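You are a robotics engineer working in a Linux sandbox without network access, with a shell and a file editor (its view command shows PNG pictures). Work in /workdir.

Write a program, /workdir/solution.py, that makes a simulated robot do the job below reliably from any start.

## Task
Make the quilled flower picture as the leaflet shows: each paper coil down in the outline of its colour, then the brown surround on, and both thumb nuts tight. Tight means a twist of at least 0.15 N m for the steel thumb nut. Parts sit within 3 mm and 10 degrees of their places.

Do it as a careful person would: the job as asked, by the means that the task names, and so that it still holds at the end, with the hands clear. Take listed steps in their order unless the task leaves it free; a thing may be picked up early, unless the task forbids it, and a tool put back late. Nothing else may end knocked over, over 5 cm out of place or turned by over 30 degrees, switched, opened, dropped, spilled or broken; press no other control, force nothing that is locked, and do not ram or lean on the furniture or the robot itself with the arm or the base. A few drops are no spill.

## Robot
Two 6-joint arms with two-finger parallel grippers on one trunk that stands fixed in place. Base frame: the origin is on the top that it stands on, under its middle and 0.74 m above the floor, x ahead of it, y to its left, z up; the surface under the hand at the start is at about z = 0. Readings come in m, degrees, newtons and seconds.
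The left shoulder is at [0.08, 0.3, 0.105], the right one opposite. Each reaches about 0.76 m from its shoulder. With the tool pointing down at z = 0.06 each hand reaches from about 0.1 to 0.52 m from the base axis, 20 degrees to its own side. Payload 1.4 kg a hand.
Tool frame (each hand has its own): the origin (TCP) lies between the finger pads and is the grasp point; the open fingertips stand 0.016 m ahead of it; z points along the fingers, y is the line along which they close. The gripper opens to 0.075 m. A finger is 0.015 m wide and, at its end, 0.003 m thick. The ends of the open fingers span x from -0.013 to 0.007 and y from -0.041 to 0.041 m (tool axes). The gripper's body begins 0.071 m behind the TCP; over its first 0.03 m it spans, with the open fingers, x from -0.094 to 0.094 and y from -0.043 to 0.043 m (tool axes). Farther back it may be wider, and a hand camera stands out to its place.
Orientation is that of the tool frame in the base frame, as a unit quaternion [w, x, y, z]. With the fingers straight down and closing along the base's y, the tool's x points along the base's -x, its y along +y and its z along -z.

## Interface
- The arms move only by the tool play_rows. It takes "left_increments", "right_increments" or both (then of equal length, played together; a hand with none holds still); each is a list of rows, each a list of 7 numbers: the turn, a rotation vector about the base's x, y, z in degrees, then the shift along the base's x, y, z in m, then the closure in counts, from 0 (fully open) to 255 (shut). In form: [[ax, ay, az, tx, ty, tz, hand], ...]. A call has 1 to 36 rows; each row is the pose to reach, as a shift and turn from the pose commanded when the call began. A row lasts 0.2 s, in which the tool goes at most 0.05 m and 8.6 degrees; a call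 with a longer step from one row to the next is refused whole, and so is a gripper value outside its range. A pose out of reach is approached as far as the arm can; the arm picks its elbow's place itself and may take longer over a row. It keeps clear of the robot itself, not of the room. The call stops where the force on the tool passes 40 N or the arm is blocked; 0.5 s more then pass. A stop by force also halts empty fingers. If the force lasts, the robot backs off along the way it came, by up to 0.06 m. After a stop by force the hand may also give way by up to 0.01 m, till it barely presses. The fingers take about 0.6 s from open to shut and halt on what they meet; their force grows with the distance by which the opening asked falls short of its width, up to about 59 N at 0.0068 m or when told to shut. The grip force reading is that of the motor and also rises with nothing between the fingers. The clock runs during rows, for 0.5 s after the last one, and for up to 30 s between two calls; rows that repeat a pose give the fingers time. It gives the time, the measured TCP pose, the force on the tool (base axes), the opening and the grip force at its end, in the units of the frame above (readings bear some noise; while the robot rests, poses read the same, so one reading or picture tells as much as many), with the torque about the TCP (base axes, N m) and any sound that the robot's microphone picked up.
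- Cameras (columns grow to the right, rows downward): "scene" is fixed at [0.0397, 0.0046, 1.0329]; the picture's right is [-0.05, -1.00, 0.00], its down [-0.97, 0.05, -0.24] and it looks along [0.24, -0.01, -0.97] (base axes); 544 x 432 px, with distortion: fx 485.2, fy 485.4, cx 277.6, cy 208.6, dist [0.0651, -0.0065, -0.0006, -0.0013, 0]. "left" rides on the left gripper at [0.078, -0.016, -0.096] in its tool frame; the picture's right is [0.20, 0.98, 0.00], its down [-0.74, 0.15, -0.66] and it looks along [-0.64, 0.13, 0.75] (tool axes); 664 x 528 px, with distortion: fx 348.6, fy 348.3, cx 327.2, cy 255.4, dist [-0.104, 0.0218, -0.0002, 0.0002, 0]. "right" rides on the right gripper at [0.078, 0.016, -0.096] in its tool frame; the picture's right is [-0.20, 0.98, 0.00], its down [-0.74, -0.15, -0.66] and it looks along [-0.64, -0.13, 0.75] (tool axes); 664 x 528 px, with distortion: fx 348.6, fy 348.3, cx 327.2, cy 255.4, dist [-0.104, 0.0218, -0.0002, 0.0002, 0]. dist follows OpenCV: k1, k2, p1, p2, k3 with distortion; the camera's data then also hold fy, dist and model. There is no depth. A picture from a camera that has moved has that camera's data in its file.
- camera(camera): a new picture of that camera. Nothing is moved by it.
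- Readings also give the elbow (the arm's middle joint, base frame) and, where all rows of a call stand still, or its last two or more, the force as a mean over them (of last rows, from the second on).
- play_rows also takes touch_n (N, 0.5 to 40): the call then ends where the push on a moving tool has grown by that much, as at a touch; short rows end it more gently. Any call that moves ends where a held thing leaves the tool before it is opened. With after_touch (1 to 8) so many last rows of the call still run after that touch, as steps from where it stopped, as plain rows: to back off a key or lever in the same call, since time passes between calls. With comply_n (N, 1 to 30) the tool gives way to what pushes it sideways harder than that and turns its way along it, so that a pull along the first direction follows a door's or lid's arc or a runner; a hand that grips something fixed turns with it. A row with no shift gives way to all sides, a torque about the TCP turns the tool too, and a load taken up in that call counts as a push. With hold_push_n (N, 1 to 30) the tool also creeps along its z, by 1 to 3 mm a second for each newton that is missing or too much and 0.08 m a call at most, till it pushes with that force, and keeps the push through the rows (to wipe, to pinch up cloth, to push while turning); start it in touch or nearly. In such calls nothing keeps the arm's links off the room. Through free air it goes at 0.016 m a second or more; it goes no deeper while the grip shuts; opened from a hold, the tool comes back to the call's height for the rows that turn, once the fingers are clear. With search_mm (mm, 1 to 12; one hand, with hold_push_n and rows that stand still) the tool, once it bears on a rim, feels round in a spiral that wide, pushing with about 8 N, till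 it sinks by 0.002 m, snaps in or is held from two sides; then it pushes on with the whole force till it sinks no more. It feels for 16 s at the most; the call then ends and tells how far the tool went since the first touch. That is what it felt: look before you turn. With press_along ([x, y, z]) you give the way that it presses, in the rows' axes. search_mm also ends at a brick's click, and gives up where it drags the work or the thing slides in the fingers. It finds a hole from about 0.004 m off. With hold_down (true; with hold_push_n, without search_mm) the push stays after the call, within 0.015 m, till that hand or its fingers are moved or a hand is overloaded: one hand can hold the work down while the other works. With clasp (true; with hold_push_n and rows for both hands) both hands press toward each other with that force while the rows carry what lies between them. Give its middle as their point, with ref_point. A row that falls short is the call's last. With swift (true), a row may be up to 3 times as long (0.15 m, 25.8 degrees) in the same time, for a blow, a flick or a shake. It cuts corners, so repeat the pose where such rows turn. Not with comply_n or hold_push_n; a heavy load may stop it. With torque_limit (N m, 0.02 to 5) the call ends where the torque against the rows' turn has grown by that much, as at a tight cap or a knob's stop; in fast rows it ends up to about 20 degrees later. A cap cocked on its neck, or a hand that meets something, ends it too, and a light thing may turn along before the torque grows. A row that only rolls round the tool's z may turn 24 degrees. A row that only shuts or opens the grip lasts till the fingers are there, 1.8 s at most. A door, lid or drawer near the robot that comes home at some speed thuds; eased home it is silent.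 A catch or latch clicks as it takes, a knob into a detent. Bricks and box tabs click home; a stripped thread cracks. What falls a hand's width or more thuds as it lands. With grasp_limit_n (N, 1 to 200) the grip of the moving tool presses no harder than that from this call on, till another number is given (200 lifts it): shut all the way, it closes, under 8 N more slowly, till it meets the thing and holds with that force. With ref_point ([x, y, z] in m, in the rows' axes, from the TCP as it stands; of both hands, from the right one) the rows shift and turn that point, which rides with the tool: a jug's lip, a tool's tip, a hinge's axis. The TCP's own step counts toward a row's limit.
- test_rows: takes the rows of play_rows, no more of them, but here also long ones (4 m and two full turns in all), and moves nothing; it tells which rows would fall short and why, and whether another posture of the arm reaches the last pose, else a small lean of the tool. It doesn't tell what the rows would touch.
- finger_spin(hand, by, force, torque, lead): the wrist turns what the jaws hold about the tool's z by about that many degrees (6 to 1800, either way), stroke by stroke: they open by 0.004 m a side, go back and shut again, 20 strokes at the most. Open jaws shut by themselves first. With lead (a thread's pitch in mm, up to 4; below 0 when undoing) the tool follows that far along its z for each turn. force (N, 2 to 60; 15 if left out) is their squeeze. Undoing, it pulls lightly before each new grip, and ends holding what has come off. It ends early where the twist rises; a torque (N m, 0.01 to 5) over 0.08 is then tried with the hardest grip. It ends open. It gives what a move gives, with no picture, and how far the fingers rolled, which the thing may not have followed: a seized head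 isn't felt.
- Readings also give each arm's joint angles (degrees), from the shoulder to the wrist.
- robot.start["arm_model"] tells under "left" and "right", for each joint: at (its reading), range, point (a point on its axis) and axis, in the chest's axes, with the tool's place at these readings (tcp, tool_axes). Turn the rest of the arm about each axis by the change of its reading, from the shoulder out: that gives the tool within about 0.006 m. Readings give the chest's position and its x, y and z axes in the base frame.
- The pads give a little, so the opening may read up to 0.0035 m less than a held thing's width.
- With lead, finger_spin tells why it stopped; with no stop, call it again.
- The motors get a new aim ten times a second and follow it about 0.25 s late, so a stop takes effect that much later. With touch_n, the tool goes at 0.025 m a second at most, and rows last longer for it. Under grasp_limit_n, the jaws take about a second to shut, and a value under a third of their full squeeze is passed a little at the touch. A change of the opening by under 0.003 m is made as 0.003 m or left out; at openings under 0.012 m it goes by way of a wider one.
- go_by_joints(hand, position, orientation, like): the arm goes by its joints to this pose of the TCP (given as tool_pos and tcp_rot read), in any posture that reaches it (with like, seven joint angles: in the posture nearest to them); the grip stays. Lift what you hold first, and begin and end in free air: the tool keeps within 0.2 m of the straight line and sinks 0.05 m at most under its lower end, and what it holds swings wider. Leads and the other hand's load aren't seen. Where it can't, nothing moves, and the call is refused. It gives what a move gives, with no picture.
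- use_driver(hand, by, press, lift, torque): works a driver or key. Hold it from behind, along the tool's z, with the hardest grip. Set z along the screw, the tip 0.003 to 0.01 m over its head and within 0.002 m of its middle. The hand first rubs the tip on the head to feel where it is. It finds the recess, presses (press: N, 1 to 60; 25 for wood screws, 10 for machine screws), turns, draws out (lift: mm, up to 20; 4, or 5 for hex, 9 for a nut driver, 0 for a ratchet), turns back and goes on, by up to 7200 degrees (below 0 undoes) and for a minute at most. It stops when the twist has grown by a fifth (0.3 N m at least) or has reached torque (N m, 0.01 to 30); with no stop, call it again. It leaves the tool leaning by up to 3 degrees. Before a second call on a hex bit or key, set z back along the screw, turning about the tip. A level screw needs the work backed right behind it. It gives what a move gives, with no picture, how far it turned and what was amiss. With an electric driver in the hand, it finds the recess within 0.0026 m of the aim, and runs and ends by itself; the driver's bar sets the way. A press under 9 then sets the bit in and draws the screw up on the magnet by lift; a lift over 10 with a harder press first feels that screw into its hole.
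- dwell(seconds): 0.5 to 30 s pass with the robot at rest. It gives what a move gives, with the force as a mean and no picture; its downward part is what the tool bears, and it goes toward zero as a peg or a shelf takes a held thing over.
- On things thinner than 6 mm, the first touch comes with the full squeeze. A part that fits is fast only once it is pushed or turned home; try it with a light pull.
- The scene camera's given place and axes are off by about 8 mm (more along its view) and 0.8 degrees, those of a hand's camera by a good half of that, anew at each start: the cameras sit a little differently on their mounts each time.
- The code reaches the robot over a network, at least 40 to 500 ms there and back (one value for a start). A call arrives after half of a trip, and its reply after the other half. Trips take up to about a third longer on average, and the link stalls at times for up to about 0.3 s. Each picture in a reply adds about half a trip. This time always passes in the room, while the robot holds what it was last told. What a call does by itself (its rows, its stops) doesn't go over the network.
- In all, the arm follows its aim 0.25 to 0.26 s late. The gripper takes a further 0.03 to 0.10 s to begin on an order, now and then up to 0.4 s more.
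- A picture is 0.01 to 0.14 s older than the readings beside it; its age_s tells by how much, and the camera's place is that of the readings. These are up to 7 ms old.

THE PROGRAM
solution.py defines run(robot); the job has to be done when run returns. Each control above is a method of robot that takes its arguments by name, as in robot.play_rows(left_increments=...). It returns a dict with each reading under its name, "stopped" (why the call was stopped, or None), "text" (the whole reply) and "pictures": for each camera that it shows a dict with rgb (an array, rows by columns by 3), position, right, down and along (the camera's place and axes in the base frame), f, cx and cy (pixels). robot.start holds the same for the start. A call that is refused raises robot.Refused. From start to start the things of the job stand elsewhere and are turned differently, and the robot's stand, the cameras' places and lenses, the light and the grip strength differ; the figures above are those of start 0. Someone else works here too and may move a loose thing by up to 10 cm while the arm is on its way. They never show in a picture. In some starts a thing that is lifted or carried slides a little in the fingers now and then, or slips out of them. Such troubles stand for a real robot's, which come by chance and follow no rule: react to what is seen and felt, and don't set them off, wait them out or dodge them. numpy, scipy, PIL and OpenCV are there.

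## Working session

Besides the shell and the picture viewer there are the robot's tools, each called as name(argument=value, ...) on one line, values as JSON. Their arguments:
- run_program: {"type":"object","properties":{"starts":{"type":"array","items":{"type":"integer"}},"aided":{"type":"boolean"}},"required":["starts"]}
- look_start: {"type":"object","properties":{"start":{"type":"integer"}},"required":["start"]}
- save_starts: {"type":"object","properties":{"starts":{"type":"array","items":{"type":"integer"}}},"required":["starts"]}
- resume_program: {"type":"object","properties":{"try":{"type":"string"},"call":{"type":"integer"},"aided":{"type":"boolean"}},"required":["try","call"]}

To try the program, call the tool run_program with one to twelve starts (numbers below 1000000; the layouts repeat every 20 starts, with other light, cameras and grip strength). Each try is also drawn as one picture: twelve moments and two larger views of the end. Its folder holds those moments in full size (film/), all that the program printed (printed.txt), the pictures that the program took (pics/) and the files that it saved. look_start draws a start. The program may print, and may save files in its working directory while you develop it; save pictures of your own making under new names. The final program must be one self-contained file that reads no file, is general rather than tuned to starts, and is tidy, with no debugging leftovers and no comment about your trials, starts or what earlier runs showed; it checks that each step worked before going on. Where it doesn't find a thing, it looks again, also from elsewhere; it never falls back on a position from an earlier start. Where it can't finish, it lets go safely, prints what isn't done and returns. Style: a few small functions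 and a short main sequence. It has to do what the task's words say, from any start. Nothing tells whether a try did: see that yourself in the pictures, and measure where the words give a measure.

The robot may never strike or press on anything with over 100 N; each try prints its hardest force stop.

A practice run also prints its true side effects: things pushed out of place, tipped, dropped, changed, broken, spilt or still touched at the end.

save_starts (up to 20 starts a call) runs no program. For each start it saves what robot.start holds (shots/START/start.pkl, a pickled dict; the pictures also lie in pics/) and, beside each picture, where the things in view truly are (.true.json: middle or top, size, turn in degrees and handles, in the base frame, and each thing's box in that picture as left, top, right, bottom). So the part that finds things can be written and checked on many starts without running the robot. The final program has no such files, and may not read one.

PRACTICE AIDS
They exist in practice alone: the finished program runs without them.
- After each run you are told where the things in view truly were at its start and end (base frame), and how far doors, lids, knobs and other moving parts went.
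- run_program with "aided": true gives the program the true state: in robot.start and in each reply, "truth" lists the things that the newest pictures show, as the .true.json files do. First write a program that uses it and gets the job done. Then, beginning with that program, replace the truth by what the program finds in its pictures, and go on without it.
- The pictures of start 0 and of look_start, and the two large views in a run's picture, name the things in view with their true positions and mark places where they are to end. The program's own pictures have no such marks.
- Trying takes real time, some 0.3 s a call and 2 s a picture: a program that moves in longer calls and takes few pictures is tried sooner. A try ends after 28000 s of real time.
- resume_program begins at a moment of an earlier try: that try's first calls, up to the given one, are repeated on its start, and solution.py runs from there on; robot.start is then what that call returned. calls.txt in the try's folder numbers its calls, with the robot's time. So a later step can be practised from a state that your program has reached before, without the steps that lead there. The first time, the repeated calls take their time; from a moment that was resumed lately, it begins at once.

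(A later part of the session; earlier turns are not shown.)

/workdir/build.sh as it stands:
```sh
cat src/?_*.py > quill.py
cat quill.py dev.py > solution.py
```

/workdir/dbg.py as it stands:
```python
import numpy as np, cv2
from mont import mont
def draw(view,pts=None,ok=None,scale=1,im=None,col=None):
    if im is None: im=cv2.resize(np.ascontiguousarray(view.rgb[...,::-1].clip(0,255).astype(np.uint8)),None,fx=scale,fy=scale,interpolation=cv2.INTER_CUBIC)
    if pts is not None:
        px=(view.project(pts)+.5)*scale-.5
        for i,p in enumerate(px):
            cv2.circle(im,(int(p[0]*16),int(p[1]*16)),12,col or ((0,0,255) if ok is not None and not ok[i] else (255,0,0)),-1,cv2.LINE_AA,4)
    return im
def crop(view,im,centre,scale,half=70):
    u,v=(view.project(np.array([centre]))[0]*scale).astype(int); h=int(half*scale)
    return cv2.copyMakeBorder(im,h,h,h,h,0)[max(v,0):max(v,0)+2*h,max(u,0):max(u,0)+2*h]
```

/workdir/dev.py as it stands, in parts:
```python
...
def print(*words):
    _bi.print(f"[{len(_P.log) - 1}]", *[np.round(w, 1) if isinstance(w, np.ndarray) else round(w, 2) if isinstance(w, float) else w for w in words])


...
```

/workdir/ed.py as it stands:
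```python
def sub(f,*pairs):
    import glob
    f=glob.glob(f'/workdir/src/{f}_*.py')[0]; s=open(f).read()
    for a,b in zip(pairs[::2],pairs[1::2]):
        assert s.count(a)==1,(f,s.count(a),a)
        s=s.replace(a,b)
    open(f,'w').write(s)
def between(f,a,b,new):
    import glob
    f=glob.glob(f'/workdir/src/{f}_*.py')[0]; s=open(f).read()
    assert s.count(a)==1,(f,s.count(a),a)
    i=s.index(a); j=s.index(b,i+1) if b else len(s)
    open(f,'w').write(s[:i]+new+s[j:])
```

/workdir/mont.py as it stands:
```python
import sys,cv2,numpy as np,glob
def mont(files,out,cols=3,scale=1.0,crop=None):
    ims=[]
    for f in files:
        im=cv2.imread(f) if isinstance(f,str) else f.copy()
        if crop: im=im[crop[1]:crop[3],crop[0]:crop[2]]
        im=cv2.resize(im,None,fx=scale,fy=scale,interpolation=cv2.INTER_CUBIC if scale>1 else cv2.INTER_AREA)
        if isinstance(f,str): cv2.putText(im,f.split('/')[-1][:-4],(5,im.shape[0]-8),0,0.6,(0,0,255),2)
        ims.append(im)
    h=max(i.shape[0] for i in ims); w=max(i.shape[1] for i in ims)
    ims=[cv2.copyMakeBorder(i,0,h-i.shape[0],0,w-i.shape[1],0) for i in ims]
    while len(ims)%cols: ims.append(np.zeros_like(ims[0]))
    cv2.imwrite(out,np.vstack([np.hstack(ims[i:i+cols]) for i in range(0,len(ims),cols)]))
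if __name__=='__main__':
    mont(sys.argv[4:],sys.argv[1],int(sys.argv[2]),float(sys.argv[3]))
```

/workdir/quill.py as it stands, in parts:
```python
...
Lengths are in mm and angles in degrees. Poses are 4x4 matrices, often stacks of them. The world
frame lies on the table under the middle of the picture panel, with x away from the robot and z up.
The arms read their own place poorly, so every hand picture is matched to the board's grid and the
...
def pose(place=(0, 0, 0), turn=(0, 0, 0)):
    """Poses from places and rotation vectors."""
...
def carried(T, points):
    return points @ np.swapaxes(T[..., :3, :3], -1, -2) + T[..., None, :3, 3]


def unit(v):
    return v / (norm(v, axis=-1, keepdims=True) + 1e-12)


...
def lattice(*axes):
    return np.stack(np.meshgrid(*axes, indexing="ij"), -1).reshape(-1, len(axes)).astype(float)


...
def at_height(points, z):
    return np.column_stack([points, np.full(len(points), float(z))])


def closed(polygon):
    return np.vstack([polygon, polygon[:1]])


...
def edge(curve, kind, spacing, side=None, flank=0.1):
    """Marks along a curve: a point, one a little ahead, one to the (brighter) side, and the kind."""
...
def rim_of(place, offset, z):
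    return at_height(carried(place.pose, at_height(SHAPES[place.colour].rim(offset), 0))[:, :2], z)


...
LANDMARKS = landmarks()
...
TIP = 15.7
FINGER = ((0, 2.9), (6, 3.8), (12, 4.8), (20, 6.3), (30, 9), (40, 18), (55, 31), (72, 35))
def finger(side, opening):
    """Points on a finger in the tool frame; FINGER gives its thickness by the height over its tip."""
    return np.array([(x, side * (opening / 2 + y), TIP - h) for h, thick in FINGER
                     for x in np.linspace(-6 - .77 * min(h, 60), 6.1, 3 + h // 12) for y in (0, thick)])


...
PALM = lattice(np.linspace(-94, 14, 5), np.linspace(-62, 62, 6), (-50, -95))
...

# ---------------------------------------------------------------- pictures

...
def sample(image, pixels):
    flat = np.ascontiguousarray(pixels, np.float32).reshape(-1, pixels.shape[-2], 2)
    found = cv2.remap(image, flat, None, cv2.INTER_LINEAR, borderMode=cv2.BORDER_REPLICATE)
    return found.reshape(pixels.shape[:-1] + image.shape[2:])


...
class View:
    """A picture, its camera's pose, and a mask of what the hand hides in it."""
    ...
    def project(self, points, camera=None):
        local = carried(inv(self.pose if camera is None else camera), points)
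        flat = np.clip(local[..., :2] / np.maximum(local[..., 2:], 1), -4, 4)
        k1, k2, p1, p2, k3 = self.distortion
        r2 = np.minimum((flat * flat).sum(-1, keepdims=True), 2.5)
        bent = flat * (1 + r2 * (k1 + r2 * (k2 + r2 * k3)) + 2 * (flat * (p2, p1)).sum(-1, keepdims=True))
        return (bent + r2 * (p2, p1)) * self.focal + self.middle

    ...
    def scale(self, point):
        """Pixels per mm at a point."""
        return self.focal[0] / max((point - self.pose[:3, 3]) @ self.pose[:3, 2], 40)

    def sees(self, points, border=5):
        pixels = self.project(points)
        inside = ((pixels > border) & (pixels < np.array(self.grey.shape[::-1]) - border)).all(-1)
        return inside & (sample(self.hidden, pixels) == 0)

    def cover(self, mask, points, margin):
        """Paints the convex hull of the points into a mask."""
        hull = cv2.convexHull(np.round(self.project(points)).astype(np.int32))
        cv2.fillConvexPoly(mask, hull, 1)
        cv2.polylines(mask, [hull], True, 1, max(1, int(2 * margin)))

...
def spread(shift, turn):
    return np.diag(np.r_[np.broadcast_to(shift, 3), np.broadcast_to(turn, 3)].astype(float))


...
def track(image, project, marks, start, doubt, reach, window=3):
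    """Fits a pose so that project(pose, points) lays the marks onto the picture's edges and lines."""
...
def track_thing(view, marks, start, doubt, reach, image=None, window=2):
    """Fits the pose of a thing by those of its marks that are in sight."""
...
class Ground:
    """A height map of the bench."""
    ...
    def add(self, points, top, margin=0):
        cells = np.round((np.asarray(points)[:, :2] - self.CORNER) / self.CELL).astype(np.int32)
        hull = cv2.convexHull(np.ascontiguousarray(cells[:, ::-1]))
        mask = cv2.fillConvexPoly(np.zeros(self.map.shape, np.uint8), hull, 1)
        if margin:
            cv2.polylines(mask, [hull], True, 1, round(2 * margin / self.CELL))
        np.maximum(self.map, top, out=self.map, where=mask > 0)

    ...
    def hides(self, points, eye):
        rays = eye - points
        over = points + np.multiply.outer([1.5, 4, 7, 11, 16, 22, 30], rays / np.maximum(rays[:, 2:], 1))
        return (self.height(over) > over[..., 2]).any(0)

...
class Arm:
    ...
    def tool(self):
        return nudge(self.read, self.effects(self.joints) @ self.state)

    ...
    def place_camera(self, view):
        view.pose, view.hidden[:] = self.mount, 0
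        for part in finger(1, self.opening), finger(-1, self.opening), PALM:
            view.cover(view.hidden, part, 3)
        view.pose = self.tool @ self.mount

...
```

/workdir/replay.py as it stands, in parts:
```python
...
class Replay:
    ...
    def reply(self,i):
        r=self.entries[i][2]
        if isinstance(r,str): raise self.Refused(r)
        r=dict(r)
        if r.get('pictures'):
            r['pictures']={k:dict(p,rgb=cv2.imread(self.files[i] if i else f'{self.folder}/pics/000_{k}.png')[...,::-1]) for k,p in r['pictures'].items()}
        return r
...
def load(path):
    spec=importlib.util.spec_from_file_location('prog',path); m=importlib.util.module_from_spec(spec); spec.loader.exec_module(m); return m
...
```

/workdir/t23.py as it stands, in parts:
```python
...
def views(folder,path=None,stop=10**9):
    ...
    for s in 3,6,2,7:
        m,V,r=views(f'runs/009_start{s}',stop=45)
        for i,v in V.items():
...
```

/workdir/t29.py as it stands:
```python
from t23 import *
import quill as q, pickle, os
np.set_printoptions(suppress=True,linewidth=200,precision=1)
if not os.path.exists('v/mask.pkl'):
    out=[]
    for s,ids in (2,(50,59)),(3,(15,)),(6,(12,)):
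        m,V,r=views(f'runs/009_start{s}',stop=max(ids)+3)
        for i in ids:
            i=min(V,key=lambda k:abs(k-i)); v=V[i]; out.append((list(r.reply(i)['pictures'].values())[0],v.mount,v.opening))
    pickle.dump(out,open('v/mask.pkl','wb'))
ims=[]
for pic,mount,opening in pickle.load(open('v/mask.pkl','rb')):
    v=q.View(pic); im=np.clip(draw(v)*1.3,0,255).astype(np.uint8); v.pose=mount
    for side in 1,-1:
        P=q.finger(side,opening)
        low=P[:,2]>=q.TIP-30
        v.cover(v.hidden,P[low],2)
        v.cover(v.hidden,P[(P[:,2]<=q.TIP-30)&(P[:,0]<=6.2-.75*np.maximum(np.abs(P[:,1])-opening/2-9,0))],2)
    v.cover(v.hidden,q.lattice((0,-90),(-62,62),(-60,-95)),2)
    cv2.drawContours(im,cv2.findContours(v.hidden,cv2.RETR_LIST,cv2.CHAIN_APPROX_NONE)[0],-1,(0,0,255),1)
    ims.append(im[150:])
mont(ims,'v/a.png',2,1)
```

View /workdir/v/a.png

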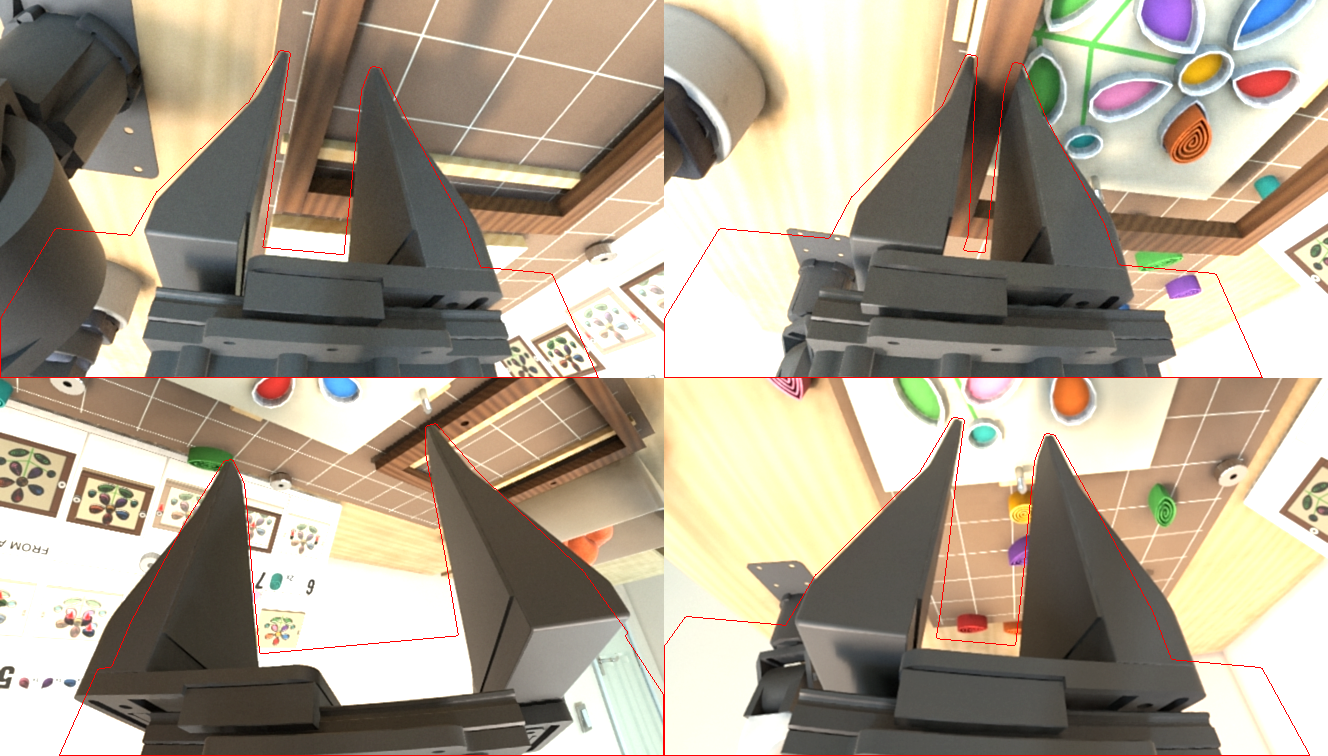

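```bash
cd /workdir && cat > e1.py <<'EOF'
from ed import *
sub('a','''    return np.array([(x, side * (opening / 2 + y), TIP - h) for h, thick in FINGER
                     for x in np.linspace(-6 - .77 * min(h, 60), 6.1, 3 + h // 12) for y in (0, thick)])
''','''    return np.array([(x, side * (opening / 2 + y), TIP - h) for h, thick in FINGER for y in (0, thick)
                     for x in np.linspace(-6 - .77 * min(h, 60), 6.1 - .6 * max(y - 9, 0), 3 + h // 12)])
''')
sub('c','''        for part in finger(1, self.opening), finger(-1, self.opening), PALM:
            view.cover(view.hidden, part, 3)
''','''        for points in finger(1, self.opening), finger(-1, self.opening):
            for part in points[points[:, 2] >= TIP - 30], points[points[:, 2] <= TIP - 30]:
                view.cover(view.hidden, part, 2.5)
        view.cover(view.hidden, lattice((-3, -90), (-55, 55), (-61, -95)), 2)
''')
EOF
python e1.py && sh build.sh && sed -i 's/^    for side in 1,-1:$/    class A: pass\n    a=A(); a.mount=mount; a.opening=opening; a.tool=np.eye(4); q.Arm.place_camera(a,v)\n    for side in ():/; s/^    v.cover(v.hidden,q.lattice.*$//' t29.py && python t29.py
```

```text
(no output)
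```

View /workdir/v/a.png

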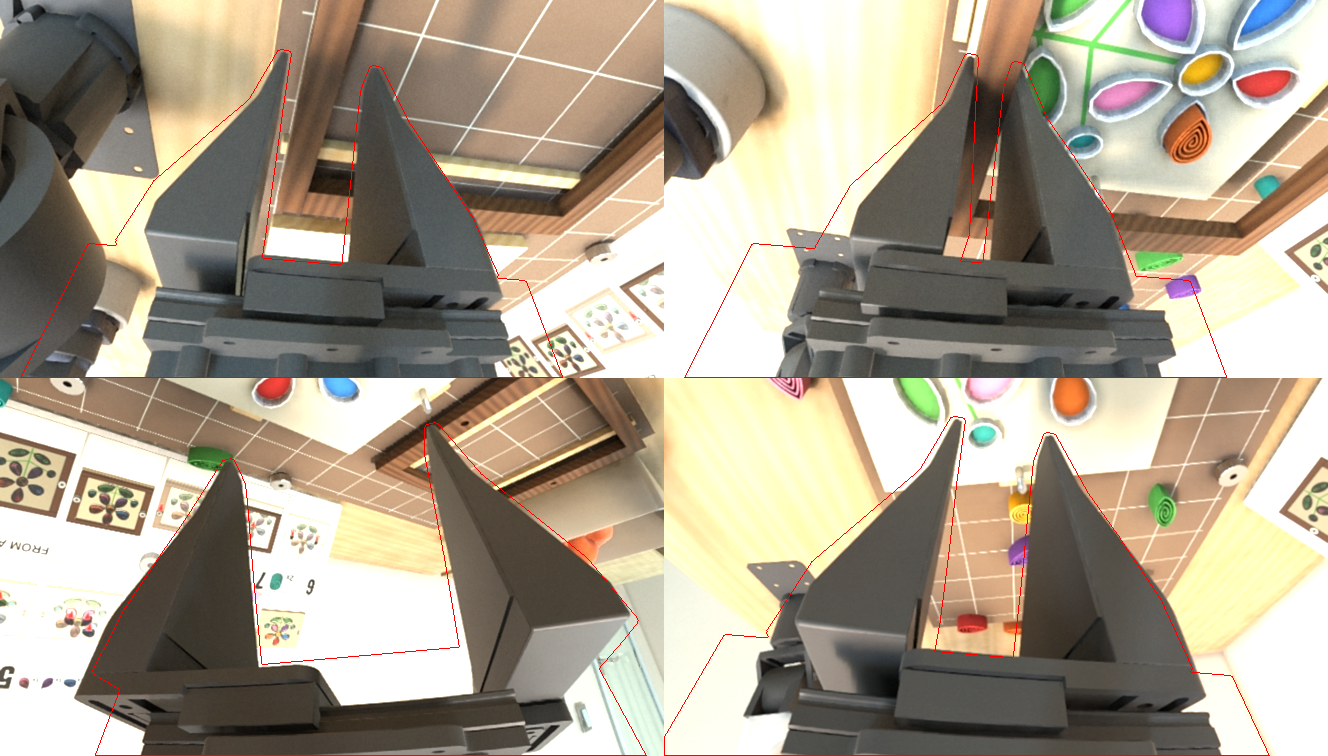

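```bash
cd /workdir && cat > t30.py <<'EOF'
from t23 import *
import quill as q, pickle
np.set_printoptions(suppress=True,linewidth=200,precision=2)
rows={}
ims=[]
for s in 3,6,2,7:
    m,V,r=views(f'runs/009_start{s}',stop=45)
    for i,v in V.items():
        if not v.ok: continue
        for y in 102.5,-102.5:
            p=np.array([0,y,40.])
            if not v.sees(np.array([p+(0,0,15),p-(0,0,15)])).all(): continue
            ray=q.unit(v.pose[:3,3]-p)
            if v.scale(p)<1.5 or np.hypot(*ray[:2])<.45: continue
            side=q.unit(np.cross(q.Z,ray)); u=np.arange(-8,8.01,.1); z=np.arange(24,58,.1)
            P=p*(1,1,0)+u[None,:,None]*side+z[::-1,None,None]*q.Z
            im=q.sample(v.rgb,v.project(P))
            im=np.ascontiguousarray(im[...,::-1].clip(0,255).astype(np.uint8))
            for k in 50,110: im[::4,k]=(0,0,255)
            for zz in 28,40,52: im[int((58-zz)*10),::4]=(255,0,0)
            cv2.putText(im,f'{y:.0f} {side[0]:.1f},{side[1]:.1f}',(2,12),0,.45,(0,0,255),1)
            ims.append((v.scale(p),im))
ims.sort(key=lambda x:-x[0])
mont([im for _,im in ims[:16]],'v/a.png',8,1)
EOF
python t30.py
```

```text
(no output)
```

View /workdir/v/a.png

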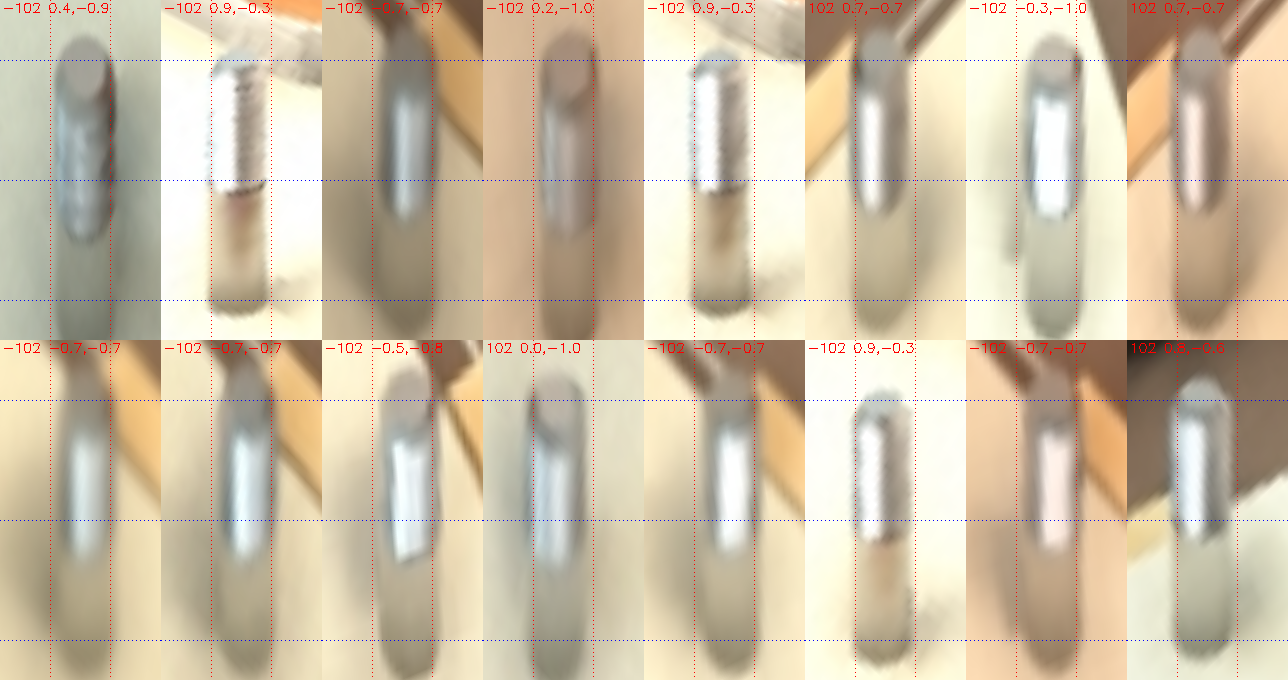

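```bash
cd /workdir && cat > t31.py <<'EOF'
from t23 import *
import quill as q, pickle
np.set_printoptions(suppress=True,linewidth=200,precision=2)
groups={}
P=q.closed(q.at_height(q.PANEL,28))
for k,n in enumerate(['-y','+x','+y','-x']): groups[n]=q.edge(P[k:k+2],q.STEP,4)
groups['rims']=np.vstack([q.edge(q.closed(q.rim_of(p,3,35)),q.STEP,3.5) for p in q.FLOWER])
groups['grid']=q.LANDMARKS[q.LANDMARKS[:,0,2]==16]
res={k:[] for k in groups}
for s in 3,6,2,7:
    m,V,r=views(f'runs/009_start{s}',stop=45)
    g=q.Ground(); g.add(q.PANEL,28)
    for p in q.FLOWER: g.add(q.rim_of(p,3,0),35)
    for i,v in V.items():
        if not v.ok: continue
        for k,marks in groups.items():
            mk=marks[v.sees(marks[:,0])&(np.linalg.norm(marks[:,0]-v.pose[:3,3],axis=1)<300)]
            mk=mk[~g.hides(mk[:,0],v.pose[:3,3])]
            if len(mk)<20: continue
            f=q.track(v.log[...,2],lambda T,p:v.project(q.carried(T,p)),mk,np.eye(4),q.spread((1,1,.001),.001),2)
            if f.found.mean()>.6: res[k].append(f.pose[:2,3])
for k,a in res.items(): print(k,len(a),np.median(a,0),np.std(a,0))
EOF
python t31.py
```

```text
-y 29 [ 0.   -0.11] [0.  0.3]
+x 25 [-0.08  0.  ] [0.07 0.  ]
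+y 10 [ 0.   -0.03] [0.  0.3]
-x 24 [-0.14  0.  ] [0.29 0.  ]
rims 37 [0.01 0.04] [0.04 0.07]
grid 38 [0.01 0.01] [0.12 0.03]
```

```bash
cd /workdir && grep -n -i "steel\|in hand" runs/009_start2/printed.txt | tail -22 | cut -c1-160; grep -n -i "steel" runs/009_start{3,7,6}/printed.txt | cut -c1-160
```

```text
43:[97] in hand 0.21 [-5.7  1.3 -1.   0.2  0.7  0. ] free [-1.3 -0.3 -7.   5.1 -0.7  5.9] at [-7.4  1.6  8.5] 24.2
44:[97] the steel part can't be seen in the hand
45:[102] steel left final 0 [ -8.  101.9  67.1] 1 tilt 0
46:[106] in hand 0.61 [-0.7 -0.8  0.2  0.8  0.1 -0. ] free [-1.3 -1.   0.8  2.5 -0.3 -6.9] at [-1.4 -0.8 12.5] 23.8
47:[108] in hand 0.56 [-0.1  0.   0.   0.3 -0.4 -0. ] free [-3.2  0.1  3.4  5.2 -3.1 -9.5] at [-1.4 -0.8 12.6] 23.8
49:[110] in hand 0.64 [-0.8  0.1  0.7  0.   1.9 -0. ] free [-2.7  0.2  3.1  2.5  2.9 -2.4] at [-2.2 -0.7 13.3] 23.6
51:[112] in hand 0.33 [-4.2 -0.5 -0.2 -0.   1.1  0. ] free [-4.3 -0.8  1.2  6.7  6.3  3.6] at [-6.4 -1.3 13. ] 23.8
52:[112] the steel part can't be seen in the hand
53:[115] the steel part is not where it was
54:[123] steel left relay 0.0 [ 12.3 172.9  24.3] 1 tilt 10
55:[135] steel left final 0 [ -63.5 -226.3   24.6] 2 tilt 0
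56:[139] in hand 0.62 [ 2.1 -0.1 -0.5  0.3  0.1  0. ] free [ 5.2 -0.8 -4.1  0.6  3.2 10.7] at [ 0.5 -0.1 11. ] 24.0
57:[143] in hand 0.38 [ 0.1 -0.  -0.7 -0.1 -1.1 -0. ] free [ 3.2 -0.2 -4.3 -4.5  1.3  4.1] at [ 0.6 -0.1 10.4] 24.0
58:[143] the steel part can't be seen in the hand
59:[150] steel left final 0 [  67.3 -168.4   25.5] 3 tilt 0
60:[154] in hand 0.62 [ 2.9 -0.4 -0.5  0.  -0.3  0. ] free [ 4.9 -1.  -2.6  0.9  2.3  6.5] at [ 1.  -0.4 11.1] 23.8
61:[157] in hand 0.56 [ 0.6  0.  -0.8 -0.1 -1.8 -0. ] free [ 0.9 -0.6 -1.5  3.5 -4.7  9.5] at [ 1.6 -0.4 10.3] 23.6
63:[159] in hand 0.47 [-0.5  0.1 -0.6  0.1 -1.6  0. ] free [ -1.4  -0.5  -0.9   3.5 -10.6  10.3] at [ 1.2 -0.3  9.6] 23.8
65:[161] in hand 0.6 [ 0.1 -0.1 -0.9  0.2 -2.   0. ] free [-0.3 -0.6 -1.3  2.7 -7.2  9.2] at [ 1.3 -0.3  8.7] 23.8
68:[165] the steel part is not where it was
69:[168] the steel part is not where it was
70:[171] the steel part is not where it was
runs/009_start3/printed.txt:37:[88] steel left final 0 [197.   86.6  24. ] 3 tilt 0
runs/009_start3/printed.txt:106:[117] steel right final 0 [ 148.4 -135.2   25. ] 3 tilt 0
runs/009_start3/printed.txt:117:[132] the steel part can't be seen in the hand
runs/009_start3/printed.txt:118:[137] steel right final 0 [  -1.6 -103.8   55.6] 2 tilt 0
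runs/009_start3/printed.txt:129:[151] the steel part can't be seen in the hand
runs/009_start3/printed.txt:130:[156] steel right final 0 [  -1.5 -103.7   55.6] 2 tilt 0
runs/009_start3/printed.txt:139:[168] the steel part can't be seen in the hand
runs/009_start3/printed.txt:140:[173] steel right final 0 [  -0.9 -103.9   56. ] 2 tilt 0
runs/009_start6/printed.txt:29:[116] steel left relay 0.0 [181.6 -17.5  23.7] 2 tilt 20
runs/009_start6/printed.txt:30:[128] steel left final 0 [ -81.4 -166.1   24.4] 3 tilt 0
runs/009_start6/printed.txt:99:[157] steel right final 0 [ 184.7 -130.3   25. ] 3 tilt 0
```

```bash
cd /workdir && python - <<'EOF'
from replay import *
from mont import mont
ims=[]
for s,ids in (2,(135,139,143,150,154,157,159,161)),(3,(88,92,96,117,121,125,137)),(6,(116,128,132,136,157,161)):
    r=Replay(f'runs/009_start{s}')
    for i in ids:
        j=max(k for k in r.files if k<=i); im=cv2.imread(r.files[j])[130:290,245:405].copy()
        im=cv2.resize(im,None,fx=1.25,fy=1.25,interpolation=cv2.INTER_CUBIC)
        cv2.putText(im,f'{s}:{j}',(3,12),0,.45,(0,0,255),1); ims.append(im)
mont(ims,'v/a.png',7,1)
EOF
```

```text
(no output)
```

View /workdir/v/a.png

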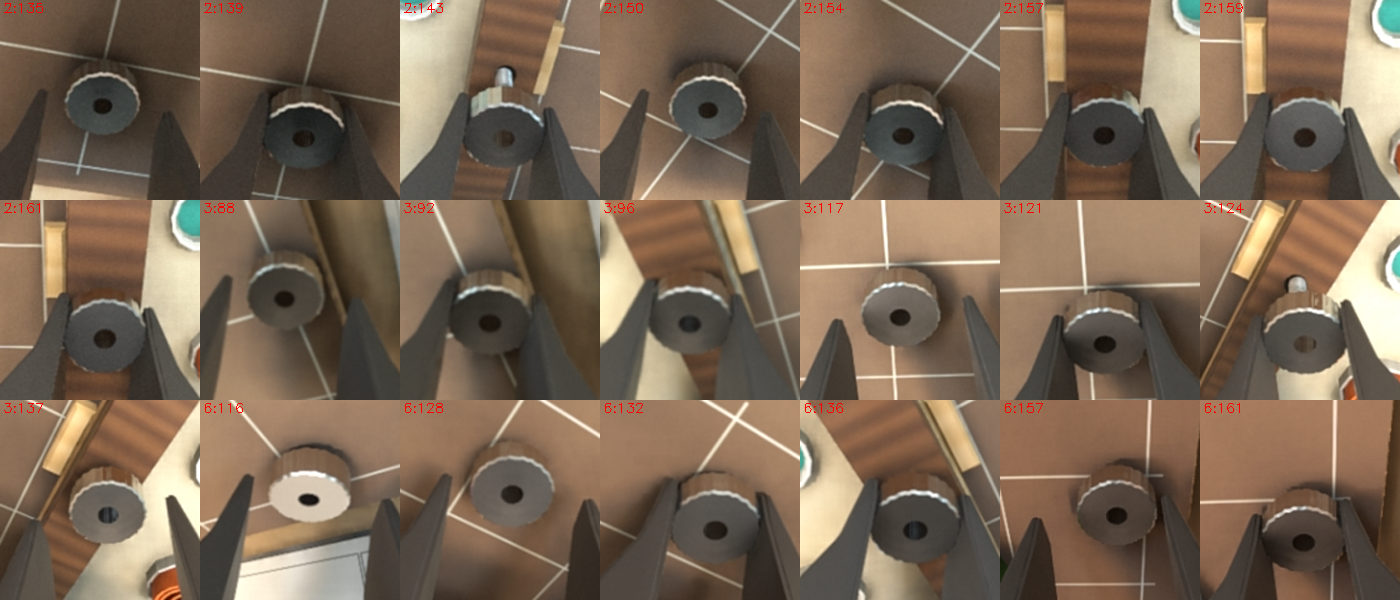

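```bash
cd /workdir && cat > t32.py <<'EOF'
from t23 import *
import quill as q, pickle, os
np.set_printoptions(suppress=True,linewidth=200,precision=2)
def truth(r,i,name):
    pc=np.array([t for t in r.entries[0][2]['truth'] if t['name']=='picture panel'][0]['centre'])*1000; pc[2]=0
    return [(np.array(t['centre'])*1000-pc,t['yaw'],t['tilt']) for t in r.entries[i][2]['truth'] if name in t['name']]
if not os.path.exists('v/nuts.pkl'):
    out=[]
    for s,ids in (2,(133,135,139,143,148,150,154,157,159,161)),(3,(86,88,92,96,115,117,121,124,137)),(6,(116,128,132,136,157,161)):
        m,V,r=views(f'runs/009_start{s}',stop=max(ids)+1)
        for i in ids:
            if i not in V: continue
            v=V[i]; c,yaw,tilt=min(truth(r,i,'nut'),key=lambda t:np.linalg.norm(t[0]-v.tool[:3,3]))
            out.append((s,i,list(r.reply(i)['pictures'].values())[0],v.tool@v.mount,c,tilt))
    pickle.dump(out,open('v/nuts.pkl','wb'))
lap=np.linspace(0,2*np.pi,100); ring=lambda r,z,s=1:q.at_height(r*np.c_[np.cos(lap),s*np.sin(lap)],z)
D=pickle.load(open('v/nuts.pkl','rb')); ims=[]
hole=q.edge(ring(3,7),q.STEP,.6); hole2=q.edge(ring(3,7,-1),q.STEP,.6)
line=q.edge(ring(11.7,6.5),q.BRIGHT_LINE,1.5,flank=.6)
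for s,i,pic,P,c,tilt in D:
    v=q.View(pic); v.pose=P; T=q.pose(c); res=[]
    for marks in hole2,line,np.vstack([hole2,line]):
        f=q.track_thing(v,marks,T,q.spread((2,2,.01),.01),3); res+=[f.pose[:2,3]-c[:2],round(f.score,2)]
    print(s,i,c,tilt,*res)
    im=draw(v,q.carried(f.pose,marks[:,0]),scale=2.5); ims.append(crop(v,im,c+(0,0,7),2.5,40))
mont(ims,'v/a.png',7,1)
EOF
python t32.py
```

```text
2 133 [ -64. -226.   23.] 0 [-0.62 -0.59] 1.0 [-0.16 -0.52] 0.74 [-0.41 -0.55] 0.85
2 135 [ -64. -226.   23.] 0 [-0.62 -0.73] 1.0 [-0.24 -0.52] 0.63 [-0.45 -0.7 ] 0.77
2 139 [ -64. -227.   23.] 0 [-0.53 -0.35] 0.91 [-0.25 -0.25] 0.37 [-0.3  -0.29] 0.58
2 143 [  2. 103.  68.] 2 [-0.    0.29] 0.61 [-0.1   0.13] 0.2 [-0.05  0.27] 0.35
2 148 [  66. -169.   23.] 0 [ 0.07 -0.38] 1.0 [ 0.46 -0.15] 0.59 [ 0.21 -0.26] 0.74
2 150 [  66. -169.   23.] 0 [ 0.08 -0.48] 0.99 [ 0.46 -0.33] 0.53 [ 0.23 -0.38] 0.73
2 154 [  66. -169.   23.] 0 [ 0.15 -0.68] 0.99 [ 0.48 -0.58] 0.33 [ 0.36 -0.59] 0.59
2 157 [   3. -101.   72.] 2 [-0.54 -0.43] 0.99 [-0.98 -0.2 ] 0.22 [-0.8  -0.37] 0.52
2 159 [   1. -102.   71.] 7 [-1.36  0.37] 0.99 [-2.23  0.49] 0.34 [-1.71  0.36] 0.52
2 161 [   0. -102.   71.] 5 [-0.46  0.08] 0.98 [-1.11  0.22] 0.35 [-0.78  0.12] 0.55
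3 86 [196.  86.  23.] 0 [0.82 0.09] 1.0 [1.25 0.29] 0.44 [1.04 0.28] 0.66
3 88 [196.  86.  23.] 0 [0.72 0.17] 0.99 [1.24 0.24] 0.36 [0.77 0.25] 0.63
3 92 [199.  85.  23.] 0 [ 0.21 -0.13] 0.98 [0.39 0.04] 0.27 [ 0.24 -0.04] 0.54
3 96 [  2. 102.  59.] 4 [ 0.82 -0.05] 0.97 [ 0.91 -0.  ] 0.24 [ 0.84 -0.05] 0.53
3 115 [ 148. -136.   23.] 0 [ 0.56 -0.46] 1.0 [ 0.7  -0.07] 0.46 [ 0.61 -0.33] 0.64
3 117 [ 148. -136.   23.] 0 [ 0.54 -0.47] 1.0 [ 0.74 -0.1 ] 0.35 [ 0.61 -0.28] 0.59
3 121 [ 150. -136.   24.] 1 [0.13 0.34] 1.0 [0.08 0.61] 0.19 [0.09 0.48] 0.51
3 124 [  -1. -101.   69.] 4 [ 0.43 -0.24] 0.64 [ 0.6  -0.39] 0.3 [ 0.46 -0.27] 0.43
3 137 [   0. -103.   53.] 0 [-0.1  -0.07] 0.9 [-0.14 -0.56] 0.21 [-0.2  -0.33] 0.46
6 116 [182. -18.  23.] 0 [ 0.61 -0.2 ] 1.0 [0.31 0.07] 0.51 [ 0.54 -0.15] 0.73
6 128 [ -80. -165.   23.] 0 [-0.91 -0.49] 1.0 [-1.27 -0.71] 0.47 [-1.08 -0.6 ] 0.66
6 132 [ -80. -166.   24.] 0 [-1.07 -0.38] 0.99 [-1.4  -0.46] 0.24 [-1.24 -0.44] 0.52
6 136 [  2. 102.  60.] 4 [-0.06  0.25] 0.97 [-0.05  0.26] 0.28 [-0.06  0.25] 0.55
6 157 [ 184. -131.   23.] 0 [ 0.72 -0.51] 1.0 [ 0.94 -0.14] 0.46 [ 0.74 -0.31] 0.65
6 161 [ 185. -131.   23.] 0 [ 0.17 -0.33] 0.99 [0.19 0.  ] 0.19 [ 0.18 -0.13] 0.5
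```

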